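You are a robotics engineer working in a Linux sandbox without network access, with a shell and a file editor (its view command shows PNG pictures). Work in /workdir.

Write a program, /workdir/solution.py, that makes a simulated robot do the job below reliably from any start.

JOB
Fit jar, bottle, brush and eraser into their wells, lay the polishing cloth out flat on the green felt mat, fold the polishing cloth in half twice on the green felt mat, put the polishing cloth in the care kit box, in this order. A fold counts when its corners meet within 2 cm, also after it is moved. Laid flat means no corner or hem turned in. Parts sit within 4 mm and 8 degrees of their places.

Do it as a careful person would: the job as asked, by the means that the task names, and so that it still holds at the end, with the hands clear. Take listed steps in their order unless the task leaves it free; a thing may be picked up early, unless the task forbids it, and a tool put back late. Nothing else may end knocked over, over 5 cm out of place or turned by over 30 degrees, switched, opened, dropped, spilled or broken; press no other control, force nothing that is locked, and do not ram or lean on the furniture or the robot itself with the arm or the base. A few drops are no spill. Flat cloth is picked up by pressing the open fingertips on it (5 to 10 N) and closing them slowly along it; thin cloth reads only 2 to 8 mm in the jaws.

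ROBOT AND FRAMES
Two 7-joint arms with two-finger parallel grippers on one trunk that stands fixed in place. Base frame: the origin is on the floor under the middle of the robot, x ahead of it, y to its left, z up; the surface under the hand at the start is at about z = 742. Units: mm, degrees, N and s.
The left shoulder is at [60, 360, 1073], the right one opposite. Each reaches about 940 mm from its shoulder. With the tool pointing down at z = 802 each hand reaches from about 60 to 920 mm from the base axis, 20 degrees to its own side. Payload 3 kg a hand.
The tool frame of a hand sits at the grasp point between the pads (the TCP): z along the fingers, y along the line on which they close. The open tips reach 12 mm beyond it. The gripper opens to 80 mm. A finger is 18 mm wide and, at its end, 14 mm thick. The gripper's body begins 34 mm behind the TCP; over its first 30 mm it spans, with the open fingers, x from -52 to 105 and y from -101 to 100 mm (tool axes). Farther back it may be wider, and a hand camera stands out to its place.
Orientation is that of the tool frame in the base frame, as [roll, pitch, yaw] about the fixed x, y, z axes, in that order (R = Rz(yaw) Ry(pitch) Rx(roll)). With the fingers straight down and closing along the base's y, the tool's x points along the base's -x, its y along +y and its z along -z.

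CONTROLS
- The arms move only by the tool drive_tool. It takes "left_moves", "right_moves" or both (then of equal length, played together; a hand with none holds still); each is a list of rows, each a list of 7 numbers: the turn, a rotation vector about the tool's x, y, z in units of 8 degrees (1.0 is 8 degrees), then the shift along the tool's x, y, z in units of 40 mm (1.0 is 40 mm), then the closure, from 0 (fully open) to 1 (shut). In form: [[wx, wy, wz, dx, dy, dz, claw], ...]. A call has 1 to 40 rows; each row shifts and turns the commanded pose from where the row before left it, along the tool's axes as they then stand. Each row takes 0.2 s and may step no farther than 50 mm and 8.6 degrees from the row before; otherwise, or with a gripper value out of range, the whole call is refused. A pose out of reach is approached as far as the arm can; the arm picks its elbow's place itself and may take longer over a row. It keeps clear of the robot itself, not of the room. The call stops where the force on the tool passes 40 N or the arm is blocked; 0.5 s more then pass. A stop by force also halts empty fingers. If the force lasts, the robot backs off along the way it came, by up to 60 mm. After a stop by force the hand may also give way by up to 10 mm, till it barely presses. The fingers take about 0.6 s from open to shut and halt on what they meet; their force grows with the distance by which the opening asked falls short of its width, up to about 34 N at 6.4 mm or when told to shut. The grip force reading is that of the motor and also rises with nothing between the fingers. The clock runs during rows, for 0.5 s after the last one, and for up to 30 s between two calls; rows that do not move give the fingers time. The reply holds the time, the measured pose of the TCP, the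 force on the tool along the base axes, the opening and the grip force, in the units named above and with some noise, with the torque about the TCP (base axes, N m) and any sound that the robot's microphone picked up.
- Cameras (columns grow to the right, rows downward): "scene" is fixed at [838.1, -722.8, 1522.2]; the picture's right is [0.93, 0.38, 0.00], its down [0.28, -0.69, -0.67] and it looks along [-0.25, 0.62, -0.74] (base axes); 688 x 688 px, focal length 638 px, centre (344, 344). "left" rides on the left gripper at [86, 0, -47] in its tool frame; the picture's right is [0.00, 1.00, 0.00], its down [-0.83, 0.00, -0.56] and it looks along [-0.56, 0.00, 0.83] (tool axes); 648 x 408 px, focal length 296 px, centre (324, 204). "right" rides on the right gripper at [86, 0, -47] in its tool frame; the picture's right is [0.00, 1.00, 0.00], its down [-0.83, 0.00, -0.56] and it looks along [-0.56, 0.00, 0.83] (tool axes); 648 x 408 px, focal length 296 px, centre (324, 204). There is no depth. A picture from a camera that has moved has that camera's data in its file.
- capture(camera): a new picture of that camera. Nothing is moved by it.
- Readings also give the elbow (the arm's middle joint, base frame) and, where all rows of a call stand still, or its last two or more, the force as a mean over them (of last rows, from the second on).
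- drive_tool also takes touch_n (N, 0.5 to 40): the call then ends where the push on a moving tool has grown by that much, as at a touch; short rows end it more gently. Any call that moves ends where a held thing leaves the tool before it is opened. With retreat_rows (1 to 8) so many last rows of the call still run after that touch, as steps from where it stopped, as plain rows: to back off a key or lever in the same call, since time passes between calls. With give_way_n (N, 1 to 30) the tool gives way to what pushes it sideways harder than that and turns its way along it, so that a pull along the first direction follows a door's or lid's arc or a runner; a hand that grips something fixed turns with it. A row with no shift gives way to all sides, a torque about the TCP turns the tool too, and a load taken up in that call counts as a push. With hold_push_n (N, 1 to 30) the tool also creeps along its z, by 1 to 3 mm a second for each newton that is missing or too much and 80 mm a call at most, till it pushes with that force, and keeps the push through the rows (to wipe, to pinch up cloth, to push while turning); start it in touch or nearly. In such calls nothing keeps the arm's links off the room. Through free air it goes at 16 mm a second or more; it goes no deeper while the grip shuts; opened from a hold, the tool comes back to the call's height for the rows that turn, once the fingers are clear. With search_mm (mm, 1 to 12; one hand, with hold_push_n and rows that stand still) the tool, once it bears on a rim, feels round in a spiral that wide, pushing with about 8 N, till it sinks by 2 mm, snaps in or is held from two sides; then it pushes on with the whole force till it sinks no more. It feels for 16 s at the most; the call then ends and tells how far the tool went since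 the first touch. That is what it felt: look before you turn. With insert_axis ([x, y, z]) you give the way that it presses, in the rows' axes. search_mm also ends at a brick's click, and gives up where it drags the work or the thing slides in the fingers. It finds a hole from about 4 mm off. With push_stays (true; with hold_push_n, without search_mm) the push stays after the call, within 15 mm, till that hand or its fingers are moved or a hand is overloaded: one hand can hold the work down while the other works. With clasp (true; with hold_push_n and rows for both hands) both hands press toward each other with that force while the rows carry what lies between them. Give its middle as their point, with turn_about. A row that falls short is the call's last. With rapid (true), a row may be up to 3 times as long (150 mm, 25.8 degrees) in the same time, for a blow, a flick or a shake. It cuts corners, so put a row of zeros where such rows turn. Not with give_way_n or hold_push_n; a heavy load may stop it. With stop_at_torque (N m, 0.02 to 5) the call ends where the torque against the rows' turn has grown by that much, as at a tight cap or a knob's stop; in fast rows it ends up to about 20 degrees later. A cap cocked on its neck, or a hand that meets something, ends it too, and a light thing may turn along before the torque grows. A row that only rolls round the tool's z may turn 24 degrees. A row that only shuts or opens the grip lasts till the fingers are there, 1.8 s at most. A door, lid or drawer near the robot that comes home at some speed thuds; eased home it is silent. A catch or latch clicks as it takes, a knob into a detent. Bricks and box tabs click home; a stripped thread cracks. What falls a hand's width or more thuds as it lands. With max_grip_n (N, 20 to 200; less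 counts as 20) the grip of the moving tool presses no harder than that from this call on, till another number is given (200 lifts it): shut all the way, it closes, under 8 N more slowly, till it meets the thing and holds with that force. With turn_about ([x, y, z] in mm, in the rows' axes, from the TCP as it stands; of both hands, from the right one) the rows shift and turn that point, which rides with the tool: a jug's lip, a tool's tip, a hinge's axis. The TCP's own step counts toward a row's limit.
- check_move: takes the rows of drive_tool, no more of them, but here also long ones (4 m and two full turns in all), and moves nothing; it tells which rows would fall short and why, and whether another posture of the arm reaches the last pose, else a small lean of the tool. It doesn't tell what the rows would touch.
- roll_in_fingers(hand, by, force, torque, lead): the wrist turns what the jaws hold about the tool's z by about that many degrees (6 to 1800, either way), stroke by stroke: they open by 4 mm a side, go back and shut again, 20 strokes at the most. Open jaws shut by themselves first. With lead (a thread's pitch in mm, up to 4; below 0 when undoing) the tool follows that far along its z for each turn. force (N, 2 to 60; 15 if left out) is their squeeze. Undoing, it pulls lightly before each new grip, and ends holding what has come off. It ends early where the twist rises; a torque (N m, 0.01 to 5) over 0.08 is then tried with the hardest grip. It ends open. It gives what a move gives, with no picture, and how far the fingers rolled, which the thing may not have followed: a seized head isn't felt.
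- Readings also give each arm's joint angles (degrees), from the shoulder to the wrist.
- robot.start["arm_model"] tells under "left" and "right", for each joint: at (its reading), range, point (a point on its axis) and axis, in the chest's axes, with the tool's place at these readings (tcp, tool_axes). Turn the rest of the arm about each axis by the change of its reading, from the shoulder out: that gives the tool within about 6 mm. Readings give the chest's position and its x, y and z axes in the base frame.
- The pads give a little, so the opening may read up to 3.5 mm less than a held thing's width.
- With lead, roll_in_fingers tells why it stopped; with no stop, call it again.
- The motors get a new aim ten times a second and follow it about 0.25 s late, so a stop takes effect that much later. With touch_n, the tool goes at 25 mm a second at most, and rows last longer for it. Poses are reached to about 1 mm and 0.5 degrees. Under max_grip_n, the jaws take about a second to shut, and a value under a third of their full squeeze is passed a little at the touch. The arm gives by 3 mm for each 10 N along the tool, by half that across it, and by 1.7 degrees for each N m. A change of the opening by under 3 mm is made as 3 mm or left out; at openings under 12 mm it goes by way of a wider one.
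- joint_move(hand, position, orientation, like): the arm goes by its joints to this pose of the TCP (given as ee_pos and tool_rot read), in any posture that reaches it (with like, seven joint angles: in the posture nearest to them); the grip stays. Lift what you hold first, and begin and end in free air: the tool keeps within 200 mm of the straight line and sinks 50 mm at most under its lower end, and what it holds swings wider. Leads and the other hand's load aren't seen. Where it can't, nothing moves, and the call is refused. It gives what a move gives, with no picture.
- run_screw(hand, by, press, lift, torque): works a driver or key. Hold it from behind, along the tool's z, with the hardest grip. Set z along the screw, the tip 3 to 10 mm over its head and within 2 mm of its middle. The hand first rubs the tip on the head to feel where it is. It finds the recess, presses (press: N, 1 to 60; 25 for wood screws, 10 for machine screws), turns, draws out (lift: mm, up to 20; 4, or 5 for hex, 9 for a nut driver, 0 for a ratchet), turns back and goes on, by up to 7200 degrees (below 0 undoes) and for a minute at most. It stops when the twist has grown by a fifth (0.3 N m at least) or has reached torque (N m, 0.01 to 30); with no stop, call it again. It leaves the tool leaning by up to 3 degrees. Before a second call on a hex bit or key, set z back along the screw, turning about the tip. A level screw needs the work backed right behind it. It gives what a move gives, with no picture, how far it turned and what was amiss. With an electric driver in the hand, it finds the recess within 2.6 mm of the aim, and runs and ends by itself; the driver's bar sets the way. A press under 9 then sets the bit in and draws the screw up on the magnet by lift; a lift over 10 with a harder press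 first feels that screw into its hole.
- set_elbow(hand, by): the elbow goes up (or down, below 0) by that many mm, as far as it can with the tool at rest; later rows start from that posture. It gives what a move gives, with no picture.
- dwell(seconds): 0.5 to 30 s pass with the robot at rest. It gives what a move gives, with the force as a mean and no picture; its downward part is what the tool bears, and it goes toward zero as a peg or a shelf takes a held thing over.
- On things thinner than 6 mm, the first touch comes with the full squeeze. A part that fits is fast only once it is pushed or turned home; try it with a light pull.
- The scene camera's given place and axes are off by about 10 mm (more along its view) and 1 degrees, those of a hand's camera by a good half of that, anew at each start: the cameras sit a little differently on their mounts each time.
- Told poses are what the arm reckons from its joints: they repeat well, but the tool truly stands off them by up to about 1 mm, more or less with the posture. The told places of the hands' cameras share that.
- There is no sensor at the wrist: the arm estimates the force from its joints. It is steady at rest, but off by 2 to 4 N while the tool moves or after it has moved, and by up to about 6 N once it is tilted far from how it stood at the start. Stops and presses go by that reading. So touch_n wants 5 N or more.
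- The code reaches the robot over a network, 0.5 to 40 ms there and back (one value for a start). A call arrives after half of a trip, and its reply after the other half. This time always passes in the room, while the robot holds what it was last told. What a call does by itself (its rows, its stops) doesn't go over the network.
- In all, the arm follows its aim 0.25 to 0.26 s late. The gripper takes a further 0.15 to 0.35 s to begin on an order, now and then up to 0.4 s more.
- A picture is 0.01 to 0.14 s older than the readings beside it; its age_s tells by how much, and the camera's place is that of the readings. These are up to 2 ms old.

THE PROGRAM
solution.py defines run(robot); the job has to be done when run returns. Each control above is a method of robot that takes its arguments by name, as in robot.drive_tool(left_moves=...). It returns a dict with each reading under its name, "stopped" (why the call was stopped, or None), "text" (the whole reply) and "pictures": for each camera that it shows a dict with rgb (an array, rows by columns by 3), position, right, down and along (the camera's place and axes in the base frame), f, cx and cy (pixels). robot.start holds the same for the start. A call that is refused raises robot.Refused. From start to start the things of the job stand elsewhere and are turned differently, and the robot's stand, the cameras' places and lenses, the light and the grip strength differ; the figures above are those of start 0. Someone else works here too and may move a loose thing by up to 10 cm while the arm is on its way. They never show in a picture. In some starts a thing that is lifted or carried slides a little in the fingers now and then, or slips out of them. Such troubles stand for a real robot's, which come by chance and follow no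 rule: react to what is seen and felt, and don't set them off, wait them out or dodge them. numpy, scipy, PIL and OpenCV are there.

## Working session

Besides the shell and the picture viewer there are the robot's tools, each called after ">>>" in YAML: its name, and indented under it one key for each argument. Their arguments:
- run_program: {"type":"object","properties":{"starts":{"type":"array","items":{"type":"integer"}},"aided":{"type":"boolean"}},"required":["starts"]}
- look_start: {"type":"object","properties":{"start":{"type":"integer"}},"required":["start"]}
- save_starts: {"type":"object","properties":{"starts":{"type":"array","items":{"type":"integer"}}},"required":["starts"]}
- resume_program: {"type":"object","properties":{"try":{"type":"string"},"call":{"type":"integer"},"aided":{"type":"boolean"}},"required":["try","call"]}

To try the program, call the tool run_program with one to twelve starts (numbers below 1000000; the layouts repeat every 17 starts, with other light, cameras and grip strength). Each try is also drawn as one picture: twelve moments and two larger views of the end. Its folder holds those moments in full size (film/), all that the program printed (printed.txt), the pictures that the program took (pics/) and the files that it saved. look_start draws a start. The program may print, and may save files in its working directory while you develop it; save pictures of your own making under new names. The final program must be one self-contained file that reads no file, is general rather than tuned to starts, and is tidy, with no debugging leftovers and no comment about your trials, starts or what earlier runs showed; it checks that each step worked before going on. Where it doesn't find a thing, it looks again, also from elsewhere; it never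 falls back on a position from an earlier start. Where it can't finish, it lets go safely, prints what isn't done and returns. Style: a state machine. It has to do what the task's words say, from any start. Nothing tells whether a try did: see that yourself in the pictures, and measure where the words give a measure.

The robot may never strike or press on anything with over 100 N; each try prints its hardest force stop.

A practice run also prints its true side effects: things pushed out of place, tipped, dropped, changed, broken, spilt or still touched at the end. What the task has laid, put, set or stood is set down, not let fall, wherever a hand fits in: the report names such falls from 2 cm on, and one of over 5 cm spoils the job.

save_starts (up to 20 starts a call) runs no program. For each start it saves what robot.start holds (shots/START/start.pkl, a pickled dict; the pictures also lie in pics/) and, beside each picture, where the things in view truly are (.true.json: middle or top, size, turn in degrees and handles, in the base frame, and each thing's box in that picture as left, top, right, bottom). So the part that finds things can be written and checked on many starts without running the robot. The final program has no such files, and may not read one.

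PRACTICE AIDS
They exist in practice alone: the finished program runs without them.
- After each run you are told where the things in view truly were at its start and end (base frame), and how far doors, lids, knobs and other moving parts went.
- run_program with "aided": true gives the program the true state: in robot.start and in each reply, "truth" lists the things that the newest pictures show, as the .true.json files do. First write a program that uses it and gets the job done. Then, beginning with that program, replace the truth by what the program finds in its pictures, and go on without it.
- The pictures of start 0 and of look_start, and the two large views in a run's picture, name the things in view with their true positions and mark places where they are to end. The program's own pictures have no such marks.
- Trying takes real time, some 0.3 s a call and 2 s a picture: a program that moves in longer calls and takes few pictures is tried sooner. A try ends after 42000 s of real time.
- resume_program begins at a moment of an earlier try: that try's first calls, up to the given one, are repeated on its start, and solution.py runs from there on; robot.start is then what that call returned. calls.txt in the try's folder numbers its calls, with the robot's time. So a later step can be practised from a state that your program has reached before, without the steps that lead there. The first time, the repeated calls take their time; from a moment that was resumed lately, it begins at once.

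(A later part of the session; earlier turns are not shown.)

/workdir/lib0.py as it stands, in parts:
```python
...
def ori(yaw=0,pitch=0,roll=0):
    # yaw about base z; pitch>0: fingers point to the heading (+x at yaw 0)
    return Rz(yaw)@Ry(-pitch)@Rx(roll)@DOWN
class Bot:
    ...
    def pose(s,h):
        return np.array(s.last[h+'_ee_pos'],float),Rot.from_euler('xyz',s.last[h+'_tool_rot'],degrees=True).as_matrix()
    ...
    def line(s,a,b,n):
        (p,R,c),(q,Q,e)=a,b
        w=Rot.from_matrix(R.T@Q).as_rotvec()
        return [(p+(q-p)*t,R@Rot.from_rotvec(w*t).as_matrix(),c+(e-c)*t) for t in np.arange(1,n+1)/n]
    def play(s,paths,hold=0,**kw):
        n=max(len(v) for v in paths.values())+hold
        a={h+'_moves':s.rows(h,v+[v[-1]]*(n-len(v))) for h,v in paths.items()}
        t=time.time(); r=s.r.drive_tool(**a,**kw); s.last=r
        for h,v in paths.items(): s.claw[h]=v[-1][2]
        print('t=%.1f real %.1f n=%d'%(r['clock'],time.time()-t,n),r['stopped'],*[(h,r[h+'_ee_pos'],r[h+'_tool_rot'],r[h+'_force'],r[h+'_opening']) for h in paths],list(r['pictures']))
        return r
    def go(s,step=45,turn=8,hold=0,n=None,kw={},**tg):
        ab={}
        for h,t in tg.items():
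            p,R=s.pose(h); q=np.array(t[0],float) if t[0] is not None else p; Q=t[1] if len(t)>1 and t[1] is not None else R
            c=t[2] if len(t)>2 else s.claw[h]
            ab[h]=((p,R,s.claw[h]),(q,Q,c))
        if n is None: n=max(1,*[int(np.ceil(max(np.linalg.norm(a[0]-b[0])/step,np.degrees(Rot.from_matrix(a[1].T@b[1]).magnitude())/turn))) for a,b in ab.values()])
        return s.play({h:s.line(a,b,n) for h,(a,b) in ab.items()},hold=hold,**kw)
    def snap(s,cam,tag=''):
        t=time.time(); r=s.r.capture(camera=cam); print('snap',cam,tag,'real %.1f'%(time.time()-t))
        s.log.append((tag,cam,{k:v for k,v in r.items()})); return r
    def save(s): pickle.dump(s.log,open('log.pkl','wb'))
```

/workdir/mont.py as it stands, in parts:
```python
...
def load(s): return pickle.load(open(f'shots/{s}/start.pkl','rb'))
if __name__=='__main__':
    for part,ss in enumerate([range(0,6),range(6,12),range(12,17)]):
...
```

```bash
cd /workdir; head -c 1500 runs/003_start0/printed.txt; ls runs/003_start0 runs/003_start0/pics; cat runs/003_start0/calls.txt | cut -c1-200; cat > vw.py <<'E'
import pickle,numpy as np,cv2,sys
def grid(ims,cols,out,scale=1,labels=None):
    h=max(i.shape[0] for i in ims); w=max(i.shape[1] for i in ims); T=[]
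    for k,i in enumerate(ims):
        c=np.zeros((h,w,3),np.uint8); c[:i.shape[0],:i.shape[1]]=i
        if scale!=1: c=cv2.resize(c,None,fx=scale,fy=scale,interpolation=cv2.INTER_AREA if scale<1 else cv2.INTER_CUBIC)
        if labels: cv2.putText(c,str(labels[k]),(5,18),0,.6,(0,255,255),2)
        T.append(c)
    while len(T)%cols: T.append(T[0]*0)
    cv2.imwrite(out,np.vstack([np.hstack(T[i:i+cols]) for i in range(0,len(T),cols)]))
if __name__=='__main__':
    L=pickle.load(open(sys.argv[1]+'/log.pkl','rb'))
    cols=int(sys.argv[2]); sc=float(sys.argv[3]); sel=sys.argv[4:]
    L=[(i,l) for i,l in enumerate(L) if not sel or l[1] in sel or str(i) in sel]
    grid([l[2]['pictures'][l[1]]['rgb'][:,:,::-1] for i,l in L],cols,'v/a.jpg',sc,[f'{i} {l[0]}' for i,l in L])
E
python3 vw.py runs/003_start0 2 1.3 left right
```

```text
/workdir/runs/003_start0 ['.link', 'solution.py', 'printed.txt', 'pics']
['Refused', 'start']
t=2.0 real 3.9 n=7 None ('right', [750.4, -270.0, 929.0], [-180.0, -19.9, -180.0], [-0.4, -0.6, -1.7], 80.0) ('left', [719.9, 338.0, 949.6], [-180.0, -19.9, 179.9], [-0.3, -0.7, -0.6], 80.0) []
snap right box real 0.9
taken
['stopped', 'text', 'taken', 'truth', 'pictures']
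snap left cloth real 0.7
t=5.2 real 5.2 n=13 None ('right', [699.6, -270.0, 901.6], [179.9, -10.1, -90.0], [-1.3, 2.2, -1.4], 80.0) ('left', [639.7, 337.1, 870.6], [179.9, 9.7, -180.0], [1.7, -1.1, 1.1], 80.0) []
snap right box2 real 1.1
snap left cloth2 real 0.6
snap scene  real 0.8
t=8.4 real 5.5 n=13 None ('right', [720.2, -270.2, 849.4], [179.8, 0.1, 180.0], [-2.1, 0.6, 0.1], 80.0) ('left', [801.0, 338.8, 850.5], [-180.0, 0.1, -180.0], [-0.3, -1.1, 0.2], 80.0) []
snap right box3 real 0.8
snap left cloth3 real 0.6
{'stopped': None, 'text': 'right hand would fall short: row 1 (row 1: the arm is stretched; short by 57.0 mm and 0.0 degrees; no clear posture reaches the last pose from here)', 'right hand would fall short': 'row 1 (row 1: the arm is stretched; short by 57.0 mm and 0.0 degrees; no clear posture reaches the last pose from here)', 'truth': [{'name': 'shoe cream jar', 'centre': [779.0, 176.0, 763.0], 'size': [50.0, 50.0, 43.0], 'yaw': 117.0, 'tilt': 0, 'foot_top_z': [742.0, 785.0]}, {'name': 'sole wash bottle', 'centre': [700.0, -105.0, 788.0], 'size': [34.0, 34.0, 92.0], 'yaw': -44.0, 'tilt': 0, 'foot_truns/003_start0:
calls.txt
film
film.png
log.pkl
pics
printed.txt
solution.py

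runs/003_start0/pics:
000_left.json
000_left.png
000_right.json
000_right.png
000_scene.json
000_scene.png
002_right.json
002_right.png
003_left.json
003_left.png
006_right.json
006_right.png
007_left.json
007_left.png
008_scene.json
008_scene.png
010_right.json
010_right.png
011_left.json
011_left.png
1 2.0 s drive_tool
2 2.1 s capture
3 2.1 s capture
4 5.2 s drive_tool
5 5.2 s capture
6 5.3 s capture
7 5.3 s capture
8 8.4 s drive_tool
9 8.4 s capture
10 8.5 s capture
11 8.5 s check_move
```

View /workdir/v/a.jpg

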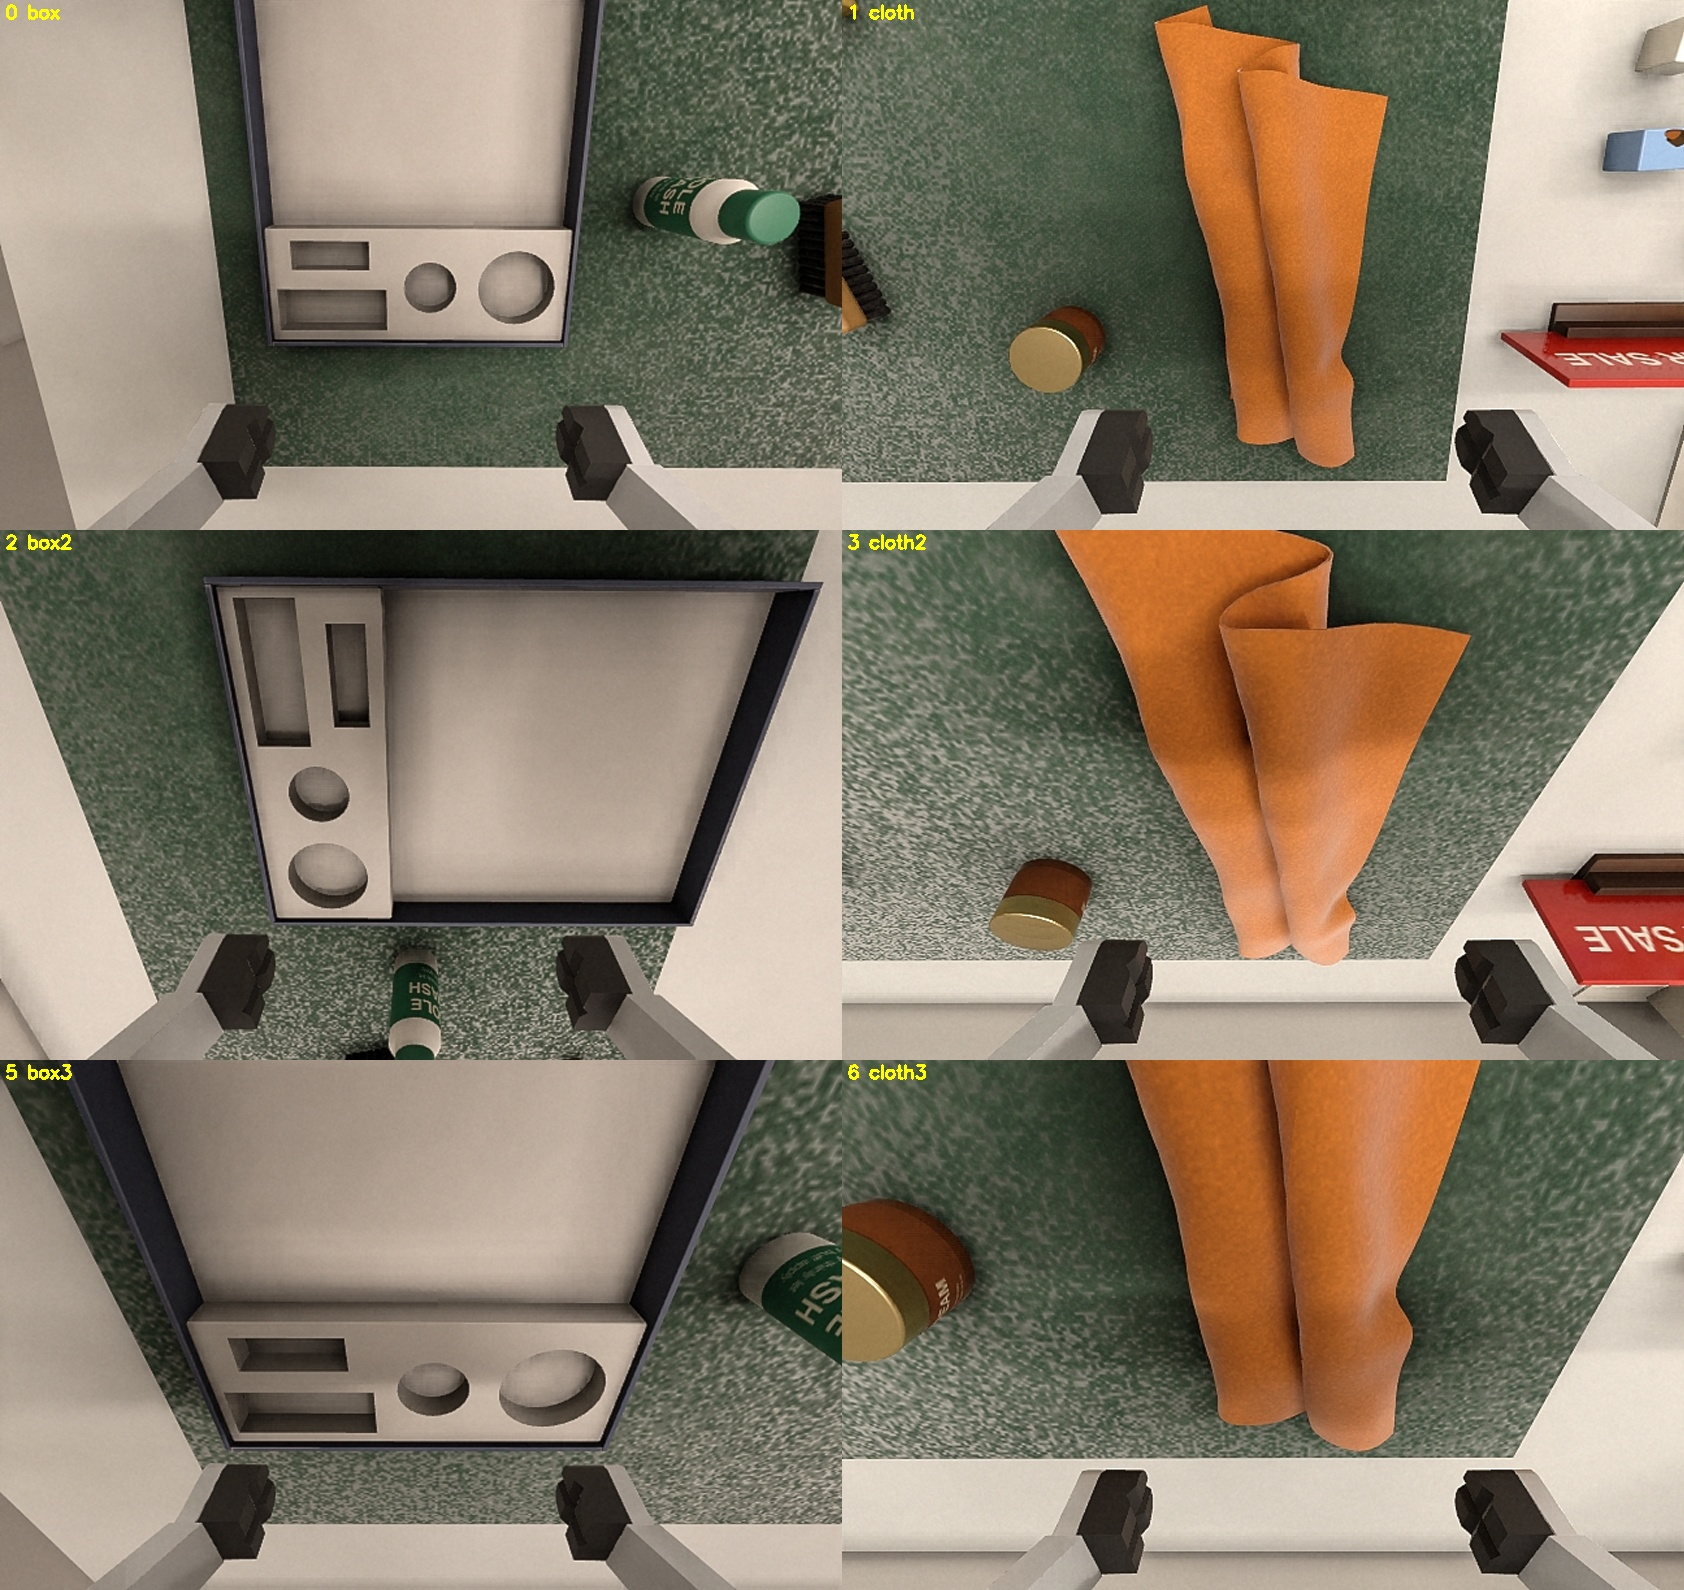

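```bash
cd /workdir; cat > solution.py <<'E'
import sys,os,time
sys.path.insert(0,'/workdir')
from lib0 import *
CAM=np.array([86,0,-47.]); AL=np.array([-.5625,0,.8268])
def aim(target,dist,yaw,pitch):
    R=ori(yaw,pitch); return np.array(target)-R@AL*dist-R@CAM,R
def run(robot):
    b=Bot(robot)
    for c in('left','right','scene'): b.log.append(('start',c,robot.start))
    T=[745,-270,762]
    for yaw,pitch,d,T in[(0,-10,260,T),(0,-20,220,T),(60,-15,230,T),(100,-20,230,T),(0,0,300,T),(-60,-15,230,T),(-100,-20,230,T),(-150,-25,260,[700,-270,762]),(-60,-30,330,[660,-270,762]),(0,-30,330,[660,-270,762])]:
        b.go(right=aim(T,d,yaw,pitch),hold=2); r=b.snap('right',f'{yaw} {pitch}'); r['tool']=b.pose('right'); b.log[-1][2]['tool']=b.pose('right')
    b.go(right=([450,-350,1000],ori()),hold=1)
    b.snap('scene')
    b.save()
E
```

```text
(no output)
```

>>> run_program:
  starts: [0]

```text
start 0: the program ran to its end; ended at 27 s after 22 calls; force stops 0; side effects: none; picture: runs/004_start0/film.png
truly, at the start (base frame, mm): shoe cream jar middle [779.0, 176.0, 763.0], turned 117.0 degrees; sole wash bottle middle [700.0, -105.0, 788.0], turned -44.0 degrees; polish brush middle [730.0, 13.0, 760.0], turned -164.0 degrees; suede eraser middle [550.0, 39.0, 758.0], turned -73.0 degrees; polishing cloth middle [722.0, 338.0, 753.0], its own corners [[606.0, 411.0, 744.0], [550.0, 291.0, 743.0], [836.0, 298.0, 743.0], [887.0, 401.0, 749.0]], 40% lying open; green felt mat top [710.0, 35.0, 742.0], turned 90.0 degrees; care kit box top [616.0, -270.0, 746.0], turned -90.0 degrees; care kit box middle [655.0, -270.0, 755.0], turned -90.0 degrees
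truly, at the end (base frame, mm): shoe cream jar middle [779.0, 176.0, 763.0], turned 117.0 degrees; sole wash bottle middle [700.0, -105.0, 788.0], turned -44.0 degrees; polish brush middle [730.0, 13.0, 760.0], turned -164.0 degrees; suede eraser middle [550.0, 39.0, 758.0], turned -73.0 degrees; polishing cloth middle [722.0, 338.0, 753.0], its own corners [[606.0, 411.0, 744.0], [550.0, 291.0, 743.0], [836.0, 298.0, 743.0], [887.0, 401.0, 749.0]], 40% lying open; green felt mat top [710.0, 35.0, 742.0], turned 90.0 degrees; care kit box top [616.0, -270.0, 746.0], turned -90.0 degrees; care kit box middle [655.0, -270.0, 755.0], turned -90.0 degrees
t=1.9 real 3.9 n=7 None ('right', [715.1, -269.9, 937.4], [179.9, -9.8, -179.9], [-1.5, 0.6, 0.2], 80.0) []
snap right 0 -10 real 1.0
t=3.3 real 2.3 n=4 None ('right', [755.2, -270.5, 902.3], [179.9, -20.0, -179.9], [-2.2, 2.4, -0.1], 80.0) []
snap right 0 -20 real 0.9
t=5.8 real 4.1 n=10 None ('right', [742.9, -274.4, 911.4], [180.0, -15.2, -120.1], [-1.1, 2.0, -1.7], 80.0) []
snap right 60 -15 real 1.1
t=8.0 real 3.3 n=8 None ('right', [743.6, -260.7, 911.7], [-180.0, -19.9, -80.1], [0.1, 1.9, -0.7], 80.0) []
snap right 100 -20 real 0.8
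t=11.5 real 5.1 n=15 None ('right', [662.1, -270.4, 962.7], [-179.8, -0.1, -180.0], [0.0, 0.3, 0.6], 80.0) []
snap right 0 0 real 1.1
t=14.1 real 3.8 n=10 None ('right', [742.8, -265.9, 911.2], [-179.9, -15.2, 120.2], [-2.3, -0.7, 2.0], 80.0) []
snap right -60 -15 real 0.8
t=16.2 real 3.3 n=8 None ('right', [743.2, -278.1, 911.7], [179.4, -19.9, 80.1], [-1.3, -1.2, 1.5], 80.0) []
snap right -100 -20 real 0.8
t=18.6 real 3.7 n=9 None ('right', [685.8, -278.4, 940.0], [-179.8, -24.9, 29.9], [-1.9, 0.0, 1.2], 80.0) []
snap right -150 -25 real 1.1
t=21.9 real 5.5 n=14 None ('right', [673.6, -293.5, 1007.3], [-180.0, -30.0, 119.7], [-2.5, -0.8, 0.7], 80.0) []
snap right -60 -30 real 0.8
t=24.5 real 4.2 n=10 None ('right', [687.0, -269.3, 1007.0], [179.9, -30.1, -179.9], [0.1, 0.2, -1.8], 80.0) []
snap right 0 -30 real 1.4
t=26.5 real 2.9 n=7 None ('right', [450.2, -350.0, 1000.3], [-179.8, 0.0, -179.9], [-1.1, 1.5, 0.8], 80.0) []
snap scene  real 1.2
```

```bash
cd /workdir; cat > rect.py <<'E'
import pickle,numpy as np,cv2,sys
def proj(p,X):
    d=X-p['position']; z=d@p['along']
    return np.stack([p['cx']+p['f']*(d@p['right'])/z,p['cy']+p['f']*(d@p['down'])/z],-1)
def rect(p,x0,x1,y0,y1,z,res):
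    xs=np.arange(x1,x0,-res); ys=np.arange(y1,y0,-res)
    X=np.stack([*np.meshgrid(xs,ys,indexing='ij'),np.full((len(xs),len(ys)),z)],-1)
    uv=(proj(p,X)-.5).astype(np.float32)
    return cv2.remap(p['rgb'],uv[...,0],uv[...,1],cv2.INTER_CUBIC)
if __name__=='__main__':
    import glob
    L=pickle.load(open(sorted(glob.glob('runs/*'))[-1]+'/log.pkl','rb'))
    im=rect(L[4][2]['pictures']['right'],690,820,-390,-150,762,.2)[:,:,::-1].copy()
    for x in range(700,820,10): cv2.putText(im,str(x),(0,int((820-x)*5)),0,.4,(0,255,255),1); cv2.line(im,(30,(820-x)*5),(1200,(820-x)*5),(255,0,0),1)
    for y in range(-380,-150,20): cv2.putText(im,str(y),((-150-y)*5,12),0,.4,(0,255,255),1); cv2.line(im,((-150-y)*5,0),((-150-y)*5,650),(255,0,0),1)
    cv2.imwrite('v/b.jpg',im)
E
python3 rect.py; python3 vw.py $(ls -d runs/* | tail -1) 4 .6 right
```

```text
(no output)
```

View /workdir/v/b.jpg

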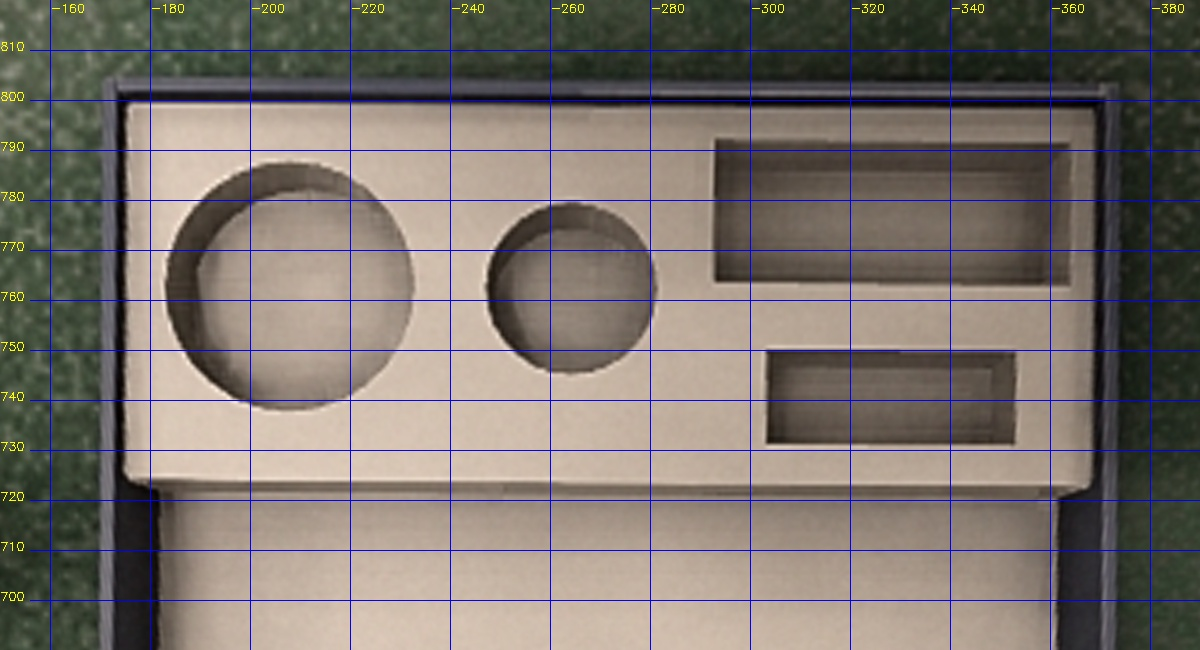

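View /workdir/v/a.jpg

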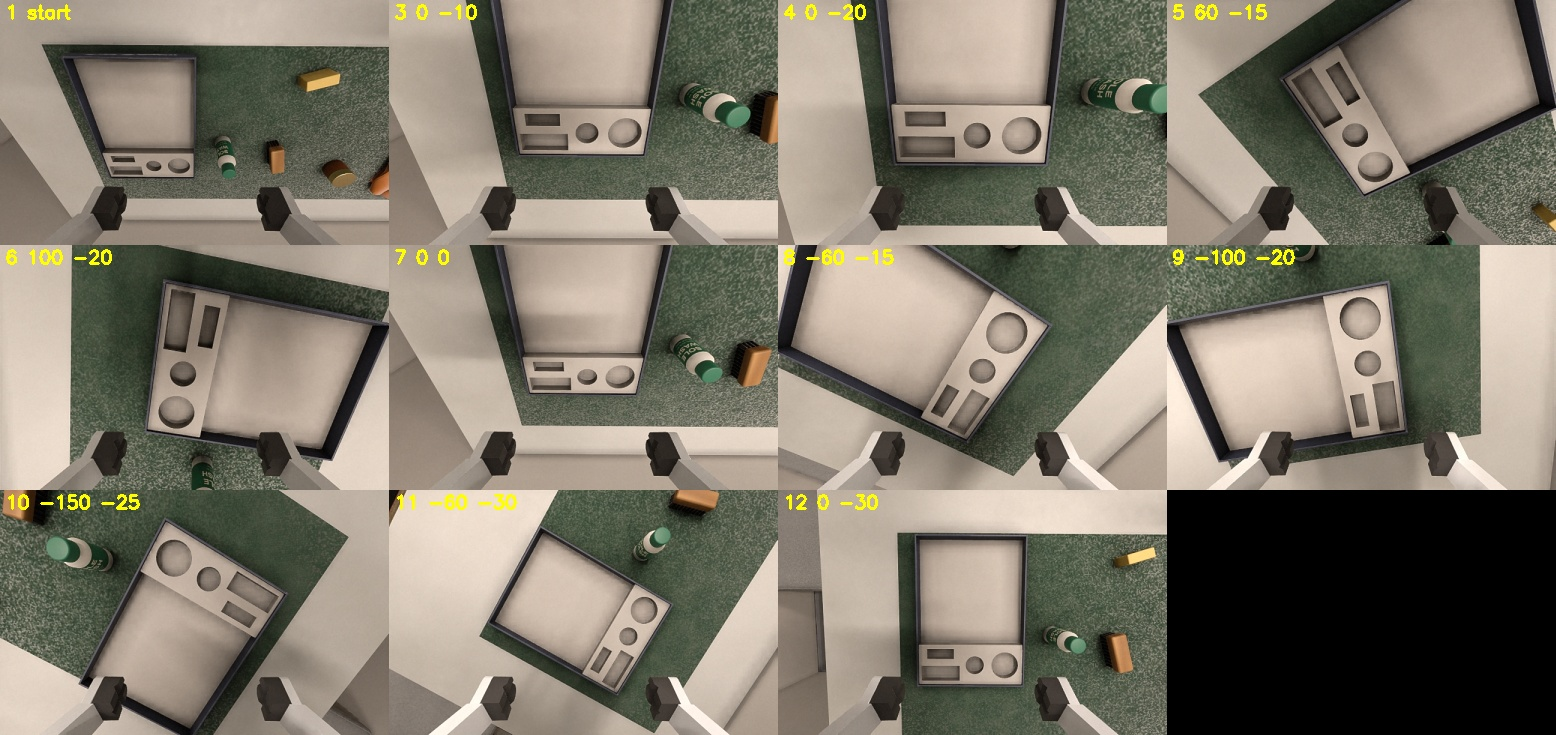

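```bash
cd /workdir; cat > geo.py <<'E'
import pickle,numpy as np,cv2,sys
from scipy.spatial.transform import Rotation as Rot
from scipy.optimize import least_squares
from scipy import ndimage as ndi
L=pickle.load(open('runs/004_start0/log.pkl','rb'))
P=[l[2]['pictures']['right'] for l in L if l[1]=='right']
def proj(p,X,c):
    R=np.array([p['right'],p['down'],p['along']]).T
    d=(X-p['position']-R@c[:3])@(R@Rot.from_rotvec(c[3:6],degrees=True).as_matrix())
    n=d[:,:2]/d[:,2:]; n=n*(1+c[6]/100+c[7]/100*(n**2).sum(1,keepdims=True))
    return n*p['f']+[p['cx']-.5,p['cy']-.5]
def circ(x,y,r,z,n=36):
    a=np.arange(n)*2*np.pi/n; N=np.c_[np.cos(a),np.sin(a),0*a]; return N*r+[x,y,z],N
def rec(x,y,a,b,z,n=10):
    t=np.linspace(-.8,.8,n); X=[];N=[]
    for s in(-1,1):
        X+=[np.c_[x+s*a/2+0*t,y+t*b/2,z+0*t],np.c_[x+t*a/2,y+s*b/2+0*t,z+0*t]]; N+=[np.tile([s,0,0],(n,1)),np.tile([0,s,0],(n,1))]
    return np.vstack(X),np.vstack(N)
names='z jx jy jr bx by br rx ry ra rb ex ey ea eb mx my ma mb mz'.split()
g0=np.array([762,757,-206,25.5,757,-263,17.5,772,-328,29,73,735,-328,19,51,710,35,416,896,742.])
def model(g):
    z=g[0]; A=[circ(*g[1:4],z),circ(*g[4:7],z),rec(*g[7:11],z),rec(*g[11:15],z),rec(*g[15:20],n=60)]
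    return np.vstack([a[0] for a in A]),np.vstack([a[1] for a in A])
G=[cv2.GaussianBlur(cv2.cvtColor(p['rgb'],cv2.COLOR_RGB2GRAY).astype(np.float32),(0,0),.6) for p in P]
c=np.array([0,0,0,0,0,0,0,0.]); g=g0.copy()
# coarse start: shift that best lines the wells up
def measure(c,g,w):
    X,N=model(g); M=[]
    T=np.cross(N,[0,0,1.])
    for p,im in zip(P,G):
        u=proj(p,X,c); t=proj(p,X+T,c)-u; n=np.c_[t[:,1],-t[:,0]]; n/=np.linalg.norm(n,axis=1,keepdims=True)
        n*=np.sign(((proj(p,X+N,c)-u)*n).sum(1))[:,None]
        s=np.arange(-w,w+.01,.25); q=u[:,None]+s[None,:,None]*n[:,None]
        v=ndi.map_coordinates(im,[q[...,1],q[...,0]],order=1); d=ndi.gaussian_filter1d(v,2,axis=1,order=1)*4
        k=d.argmax(1); m=d.max(1)
        ok=(m>4)&(k>0)&(k<len(s)-1)&(u[:,0]>w)&(u[:,0]<647-w)&(u[:,1]>w)&(u[:,1]<300)&((X-p['position'])@p['along']>50)
        ok[152:]&=m[152:]>25
        M.append((np.where(ok)[0],(u+s[k][:,None]*n)[ok],n[ok]))
    return M
def res(c,g,M):
    X,N=model(g); return [((proj(p,X[i],c)-u)*n).sum(1) for p,(i,u,n) in zip(P,M)]
for w,free,lens in[(16,0,0),(12,0,0),(8,0,0),(5,1,0),(3,1,0),(2,1,0),(2,1,1),(2,1,1)]:
    M=measure(c,g,w)
    def f(x): return np.r_[np.concatenate(res(x[:8],x[8:],M)),x[:6]/[5,5,5,.6,.6,.6]*.1,x[6:8]*(.1 if lens else 1e3),(x[8:]-g0)*(.01 if free else 30)]
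    r=least_squares(f,np.r_[c,g],loss='cauchy',f_scale=max(.4,w/5)); c,g=r.x[:8],r.x[8:]
    print(w,c.round(2),np.median(abs(r.fun)).round(3)); 
    if free: print('   ',dict(zip(names,g.round(2).tolist())))
print([np.median(abs(a)).round(2) for a in res(c,g,M)])
X,N=model(g); ims=[]
for p in P[2:8]:
    im=cv2.resize(p['rgb'][:,:,::-1],None,fx=2,fy=2,interpolation=cv2.INTER_CUBIC)
    for u in proj(p,X,c)*2+.5:
        if abs(u).max()<3000: cv2.circle(im,tuple(u.round().astype(int)),1,(0,0,255),-1)
    ims.append(im[100:700,300:950])
import vw; vw.grid(ims,3,'v/a.jpg')
E
python3 geo.py
```

```text
16 [ 1.07 -4.96 -6.33  0.05  0.14 -0.39  0.    0.  ] 0.282
12 [ 1.05 -5.02 -6.38  0.03  0.15 -0.38  0.    0.  ] 0.205
8 [ 1.08 -4.93 -6.69  0.03  0.15 -0.4   0.    0.  ] 0.202
5 [ 0.93 -4.33 -9.13  0.12  0.18 -0.39  0.    0.  ] 0.14
    {'z': 764.25, 'jx': 757.32, 'jy': -204.4, 'jr': 25.5, 'bx': 757.32, 'by': -262.2, 'br': 17.52, 'rx': 773.23, 'ry': -327.99, 'ra': 29.27, 'rb': 73.11, 'ex': 735.4, 'ey': -328.0, 'ea': 19.28, 'eb': 51.11, 'mx': 710.55, 'my': 26.31, 'ma': 419.43, 'mb': 881.98, 'mz': 741.67}
3 [ 0.94 -4.36 -9.21  0.12  0.18 -0.38  0.    0.  ] 0.218
    {'z': 764.2, 'jx': 757.34, 'jy': -204.36, 'jr': 25.5, 'bx': 757.33, 'by': -262.2, 'br': 17.53, 'rx': 773.25, 'ry': -328.02, 'ra': 29.29, 'rb': 73.15, 'ex': 735.4, 'ey': -328.01, 'ea': 19.31, 'eb': 51.15, 'mx': 710.58, 'my': 33.64, 'ma': 419.53, 'mb': 896.72, 'mz': 741.63}
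2 [ 0.92 -4.38 -9.16  0.11  0.18 -0.39  0.    0.  ] 0.23
    {'z': 764.19, 'jx': 757.33, 'jy': -204.37, 'jr': 25.5, 'bx': 757.32, 'by': -262.2, 'br': 17.53, 'rx': 773.25, 'ry': -328.01, 'ra': 29.28, 'rb': 73.13, 'ex': 735.4, 'ey': -328.0, 'ea': 19.32, 'eb': 51.13, 'mx': 710.56, 'my': 33.74, 'ma': 419.43, 'mb': 896.83, 'mz': 741.68}
2 [  0.96  -4.6  -10.4    0.06   0.17  -0.38   0.45   0.06] 0.133
    {'z': 764.14, 'jx': 757.35, 'jy': -204.33, 'jr': 25.51, 'bx': 757.34, 'by': -262.2, 'br': 17.54, 'rx': 773.27, 'ry': -328.05, 'ra': 29.3, 'rb': 73.18, 'ex': 735.39, 'ey': -328.05, 'ea': 19.33, 'eb': 51.17, 'mx': 710.7, 'my': 35.14, 'ma': 419.37, 'mb': 899.83, 'mz': 741.45}
2 [  0.97  -4.58 -10.2    0.07   0.17  -0.38   0.42   0.04] 0.034
    {'z': 764.14, 'jx': 757.33, 'jy': -204.35, 'jr': 25.5, 'bx': 757.33, 'by': -262.2, 'br': 17.53, 'rx': 773.24, 'ry': -328.03, 'ra': 29.29, 'rb': 73.14, 'ex': 735.39, 'ey': -328.03, 'ea': 19.32, 'eb': 51.15, 'mx': 710.7, 'my': 33.15, 'ma': 419.25, 'mb': 895.78, 'mz': 741.45}
[np.float64(0.23), np.float64(0.01), np.float64(0.03), np.float64(0.03), np.float64(0.02), np.float64(0.25), np.float64(0.01), np.float64(0.02), np.float64(0.01), np.float64(0.21), np.float64(0.24)]
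```

View /workdir/v/a.jpg

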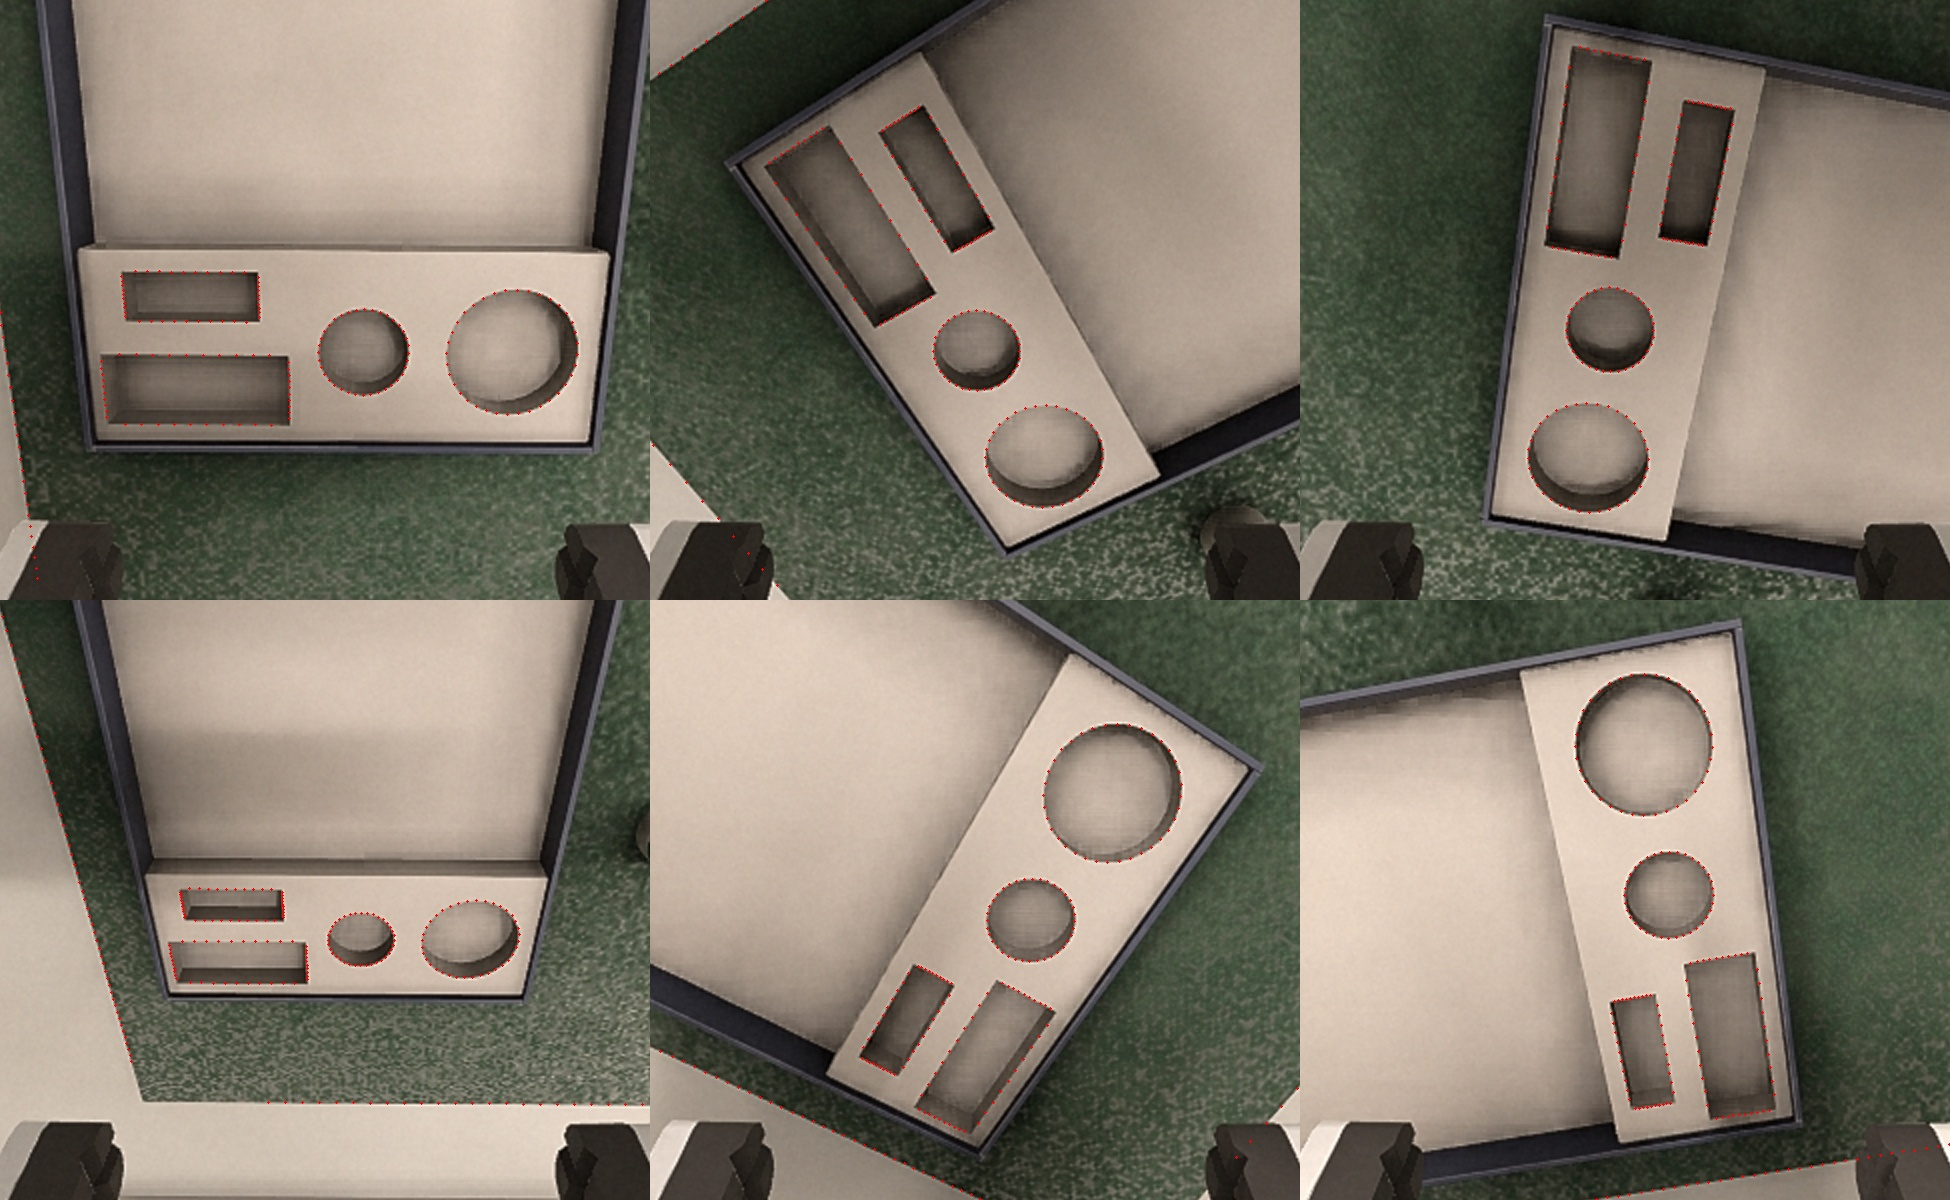

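```bash
cd /workdir; cat > solution.py <<'E'
import sys,os,time
sys.path.insert(0,'/workdir')
from lib0 import *
def run(robot):
    b=Bot(robot)
    def z(rows,**k):
        r=robot.drive_tool(right_moves=rows,**k); b.last=r
        print('  raw',len(rows),k,r['clock'],r['stopped'],r['right_ee_pos'],r['right_tool_rot'],r['right_force'],r['right_opening'],r['right_grip_force']); return r
    Z=[0,0,0,0,0,0,0]
    b.go(right=([600,-100,900],ori(20,0)))
    z([Z]);z([Z]);z([Z]*4)
    b.go(right=([450,-250,800],ori(0,0)))
    r=robot.dwell(seconds=1); b.last=r; print(r['right_ee_pos'],r['right_force'])
    z([Z]); 
    z([[0,0,0,0.3/40,0,0,0]]);z([[0,0,0,0.3/40,0,0,0]]);z([[0,0,0,0.3/40,0,0,0]]);z([[0,0,0,0,0.5/40,0,0]]);z([[0,0,0,0,0.5/40,0,0]])
    b.go(right=([450,-250,762],ori(0,0)))
    r=z([[0,0,0,0,0,.05,0]]*10,touch_n=6); print(r['text'][:0],[l for l in r['text'].split('\n') if 'left' not in l])
    z([Z]*3);z([Z]*3)
    z([[0,0,0,0,0,.05,0]]*1+[Z]*2);z([Z]*3);z([Z]*3)
    z([[0,0,0,0,0,-.05,0]]*1+[Z]*2);z([[0,0,0,0,0,-.05,0]]*1+[Z]*2);z([[0,0,0,0,0,-.05,0]]*1+[Z]*2)
    r=z([Z]*8,hold_push_n=8);print([l for l in r['text'].split('\n') if 'left' not in l][-5:])
    z([Z]*3)
    z([[0,0,0,0,0,-.5,0]]*3+[Z]*2)
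    b.snap('right','open')
    z([[0,0,0,0,0,0,1]]); b.snap('right','shut')
    z([[0,0,0,0,0,0,.5]]); b.snap('right','half')
    b.go(right=([560,-60,900],ori(0,0),0),left=([560,230,860],ori(-90,0)),hold=2); b.snap('left','hand');b.snap('scene')
    b.go(right=([560,-60,900],ori(90,0),0),hold=2); b.snap('left','hand');b.snap('scene')
    b.save()
E
```

```text
(no output)
```

>>> run_program:
  starts: [2]
  aided: true

```text
start 2: the program ran to its end; ended at 39 s after 36 calls; force stops 0; side effects: none; picture: runs/005_start2/film.png
truly, at the start (base frame, mm): shoe cream jar middle [651.0, -90.0, 763.0], turned 116.0 degrees; sole wash bottle middle [700.0, 81.0, 788.0], turned -176.0 degrees; polish brush middle [536.0, -148.0, 760.0], turned -88.0 degrees; suede eraser middle [670.0, -206.0, 758.0], turned -46.0 degrees; polishing cloth middle [694.0, 240.0, 753.0], its own corners [[586.0, 324.0, 744.0], [517.0, 210.0, 743.0], [804.0, 189.0, 743.0], [865.0, 286.0, 746.0]], 40% lying open; green felt mat top [710.0, -65.0, 742.0], turned 90.0 degrees; care kit box top [616.0, -370.0, 746.0], turned -90.0 degrees; care kit box middle [655.0, -370.0, 755.0], turned -90.0 degrees
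truly, at the end (base frame, mm): shoe cream jar middle [651.0, -90.0, 763.0], turned 116.0 degrees; sole wash bottle middle [700.0, 81.0, 788.0], turned -176.0 degrees; polish brush middle [536.0, -148.0, 760.0], turned -88.0 degrees; suede eraser middle [670.0, -206.0, 758.0], turned -46.0 degrees; polishing cloth middle [694.0, 240.0, 753.0], its own corners [[586.0, 324.0, 744.0], [517.0, 210.0, 743.0], [804.0, 189.0, 743.0], [865.0, 286.0, 746.0]], 40% lying open; green felt mat top [710.0, -65.0, 742.0], turned 90.0 degrees; care kit box top [616.0, -370.0, 746.0], turned -90.0 degrees; sale header middle [780.0, 510.0, 781.0], turned -90.0 degrees; care kit box middle [655.0, -370.0, 755.0], turned -90.0 degrees; header rack middle [780.0, 510.0, 750.0], turned -90.0 degrees; meadow style block middle [704.0, 580.0, 754.0], turned -88.0 degrees
right_torque: [0.27, 0.14, 0.23]', 'right_opening: 79.9', 'right_grip_force: 0.1', 'right_joint angles: [12.4, 22.5, 1.7, 151.8, -7.8, 5.8, 21.7]', 'right_elbow: [251.9, -315.0, 1333.1]', "right joints allow a turn about the tool's z of: [150.0, -280.0]", 'chest position: [-0.1, -0.0, 1072.9]', 'chest axes: [[1.0, 0.0, 0.0], [0.0, 1.0, 0.0], [0.0, 0.0, 1.0]]', "stopped in row 7 (right hand): the force on the tool changed by as much as was asked; the commanded pose now lies on the row's line, as far along as the tool got"]
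  raw 3 {} 16.0 None [449.7, -250.2, 752.8] [-179.8, 0.0, -180.0] [0.7, -0.3, 0.4] 79.9 0.0
  raw 3 {} 17.2 None [449.7, -250.2, 752.8] [-179.8, 0.0, -180.0] [0.7, -0.3, 0.4] 79.9 0.0
  raw 3 {} 18.3 None [449.9, -250.4, 752.6] [-180.0, 0.0, 180.0] [-0.7, -0.6, 4.8] 79.9 0.1
  raw 3 {} 19.4 None [450.0, -250.3, 752.6] [-180.0, 0.0, 180.0] [-0.4, -0.1, 4.9] 79.9 0.0
  raw 3 {} 20.6 None [450.0, -250.3, 752.6] [-180.0, 0.0, 180.0] [-0.2, 0.0, 4.6] 79.9 0.0
  raw 3 {} 21.7 None [450.0, -250.3, 752.8] [-179.8, 0.0, -180.0] [0.3, -0.7, 0.5] 79.9 0.0
  raw 3 {} 22.9 None [449.8, -250.4, 754.1] [-179.8, 0.0, -180.0] [-1.0, -0.5, 0.9] 79.9 0.0
  raw 3 {} 24.0 None [449.6, -250.2, 756.1] [-179.8, 0.0, -180.0] [-0.6, 0.7, 0.3] 79.9 0.2
  raw 8 {'hold_push_n': 8} 26.1 None [450.1, -249.9, 752.5] [-180.0, 0.1, 180.0] [-0.6, 0.1, 7.4] 79.9 0.1
['right_joint angles: [12.1, 22.6, 2.0, 151.7, -7.7, 5.7, 21.6]', 'right_elbow: [251.9, -316.2, 1333.0]', "right joints allow a turn about the tool's z of: [150.0, -280.0]", 'chest position: [-0.2, 0.1, 1072.9]', 'chest axes: [[1.0, 0.0, 0.0001], [0.0, 1.0, -0.0001], [-0.0001, 0.0001, 1.0]]']
  raw 3 {} 27.3 None [450.1, -249.9, 752.5] [-180.0, 0.1, 180.0] [-1.1, 0.0, 8.1] 79.9 0.1
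  raw 5 {} 28.8 None [449.1, -250.5, 809.4] [-179.8, 0.0, -180.0] [-1.3, -0.6, -0.1] 79.9 0.0
snap right open real 1.2
  raw 1 {} 30.6 None [449.1, -250.4, 809.8] [-179.8, 0.0, -180.0] [-0.7, 0.7, -0.3] 0.0 30.9
snap right shut real 0.8
  raw 1 {} 32.0 None [449.1, -250.5, 809.8] [-179.8, 0.0, -180.0] [-0.7, 0.6, -0.3] 40.0 0.1
snap right half real 0.7
t=35.4 real 4.9 n=14 None ('right', [559.7, -59.7, 899.7], [179.8, -0.1, -180.0], [-1.4, -0.7, -1.2], 79.9) ('left', [559.6, 230.0, 860.7], [-180.0, 0.1, 89.9], [0.0, -0.2, -1.4], 79.9) []
snap left hand real 1.1
snap scene  real 0.8
t=38.8 real 5.7 n=14 None ('right', [559.5, -59.5, 899.9], [180.0, -0.2, -90.2], [-0.4, -0.6, -0.7], 79.9) []
snap left hand real 0.9
snap scene  real 0.8
```

```bash
cd /workdir; R=$(ls -d runs/* | tail -1); head -24 $R/printed.txt | cut -c1-260; python3 vw.py $R 3 1
```

```text
t=1.6 real 2.4 n=5 None ('right', [600.2, -100.0, 900.1], [-179.8, -0.3, -160.0], [1.7, -0.1, 0.7], 79.9) []
  raw 1 {} 2.3 None [599.9, -100.5, 899.8] [-179.9, -0.2, -160.1] [1.0, 0.6, 1.2] 79.9 0.0
  raw 1 {} 3.0 None [600.0, -100.4, 899.9] [-179.9, -0.2, -160.1] [1.0, 0.8, 1.1] 79.9 0.0
  raw 4 {} 4.4 None [600.0, -100.4, 899.9] [-179.9, -0.2, -160.1] [1.0, 0.7, 1.1] 79.9 0.0
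t=6.1 real 3.5 n=6 None ('right', [449.5, -249.9, 799.0], [179.6, 0.3, 180.0], [-0.1, 0.6, -0.5], 79.9) []
[450.4, -249.6, 799.5] [-0.3, 0.1, -0.7]
  raw 1 {} 8.4 None [450.4, -249.6, 799.5] [179.7, 0.2, -179.9] [-0.4, 0.1, -0.7] 79.9 0.0
  raw 1 {} 9.1 None [450.4, -249.5, 799.5] [179.7, 0.2, -179.9] [-0.4, 0.1, -0.7] 79.9 0.0
  raw 1 {} 9.9 None [450.4, -249.5, 799.5] [179.7, 0.2, -179.9] [-0.2, 0.2, -0.7] 79.9 0.0
  raw 1 {} 10.6 None [450.4, -249.5, 799.5] [179.7, 0.2, -179.9] [-0.3, 0.1, -0.8] 79.9 0.1
  raw 1 {} 11.3 None [450.4, -249.5, 799.5] [179.7, 0.2, -179.9] [-0.3, 0.2, -0.6] 79.9 0.0
  raw 1 {} 12.1 None [450.3, -248.5, 799.3] [179.7, 0.2, -179.9] [0.4, -0.7, -0.8] 79.9 0.0
t=12.9 real 1.6 n=1 None ('right', [449.1, -250.3, 761.8], [-179.8, 0.0, -180.0], [0.3, -1.3, 0.0], 79.9) []
  raw 10 {'touch_n': 6} 14.9 stopped in row 7 (right hand): the force on the tool changed by as much as was asked; the commanded pose now lies on the row's line, as far along as the tool got [449.7, -250.2, 752.7] [-179.9, 0.0, -180.0] [0.8, -0.9, 0.9] 79.9 0.
 ['clock: 14.9', 'right_ee_pos: [449.7, -250.2, 752.7]', 'right_tool_rot: [-179.9, 0.0, -180.0]', 'right_force: [0.8, -0.9, 0.9]', 'right_torque: [0.27, 0.14, 0.23]', 'right_opening: 79.9', 'right_grip_force: 0.1', 'right_joint angles: [12.4, 22.5, 1.7, 151.8,
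  raw 3 {} 16.0 None [449.7, -250.2, 752.8] [-179.8, 0.0, -180.0] [0.7, -0.3, 0.4] 79.9 0.0
  raw 3 {} 17.2 None [449.7, -250.2, 752.8] [-179.8, 0.0, -180.0] [0.7, -0.3, 0.4] 79.9 0.0
  raw 3 {} 18.3 None [449.9, -250.4, 752.6] [-180.0, 0.0, 180.0] [-0.7, -0.6, 4.8] 79.9 0.1
  raw 3 {} 19.4 None [450.0, -250.3, 752.6] [-180.0, 0.0, 180.0] [-0.4, -0.1, 4.9] 79.9 0.0
  raw 3 {} 20.6 None [450.0, -250.3, 752.6] [-180.0, 0.0, 180.0] [-0.2, 0.0, 4.6] 79.9 0.0
  raw 3 {} 21.7 None [450.0, -250.3, 752.8] [-179.8, 0.0, -180.0] [0.3, -0.7, 0.5] 79.9 0.0
  raw 3 {} 22.9 None [449.8, -250.4, 754.1] [-179.8, 0.0, -180.0] [-1.0, -0.5, 0.9] 79.9 0.0
  raw 3 {} 24.0 None [449.6, -250.2, 756.1] [-179.8, 0.0, -180.0] [-0.6, 0.7, 0.3] 79.9 0.2
  raw 8 {'hold_push_n': 8} 26.1 None [450.1, -249.9, 752.5] [-180.0, 0.1, 180.0] [-0.6, 0.1, 7.4] 79.9 0.1
```

View /workdir/v/a.jpg

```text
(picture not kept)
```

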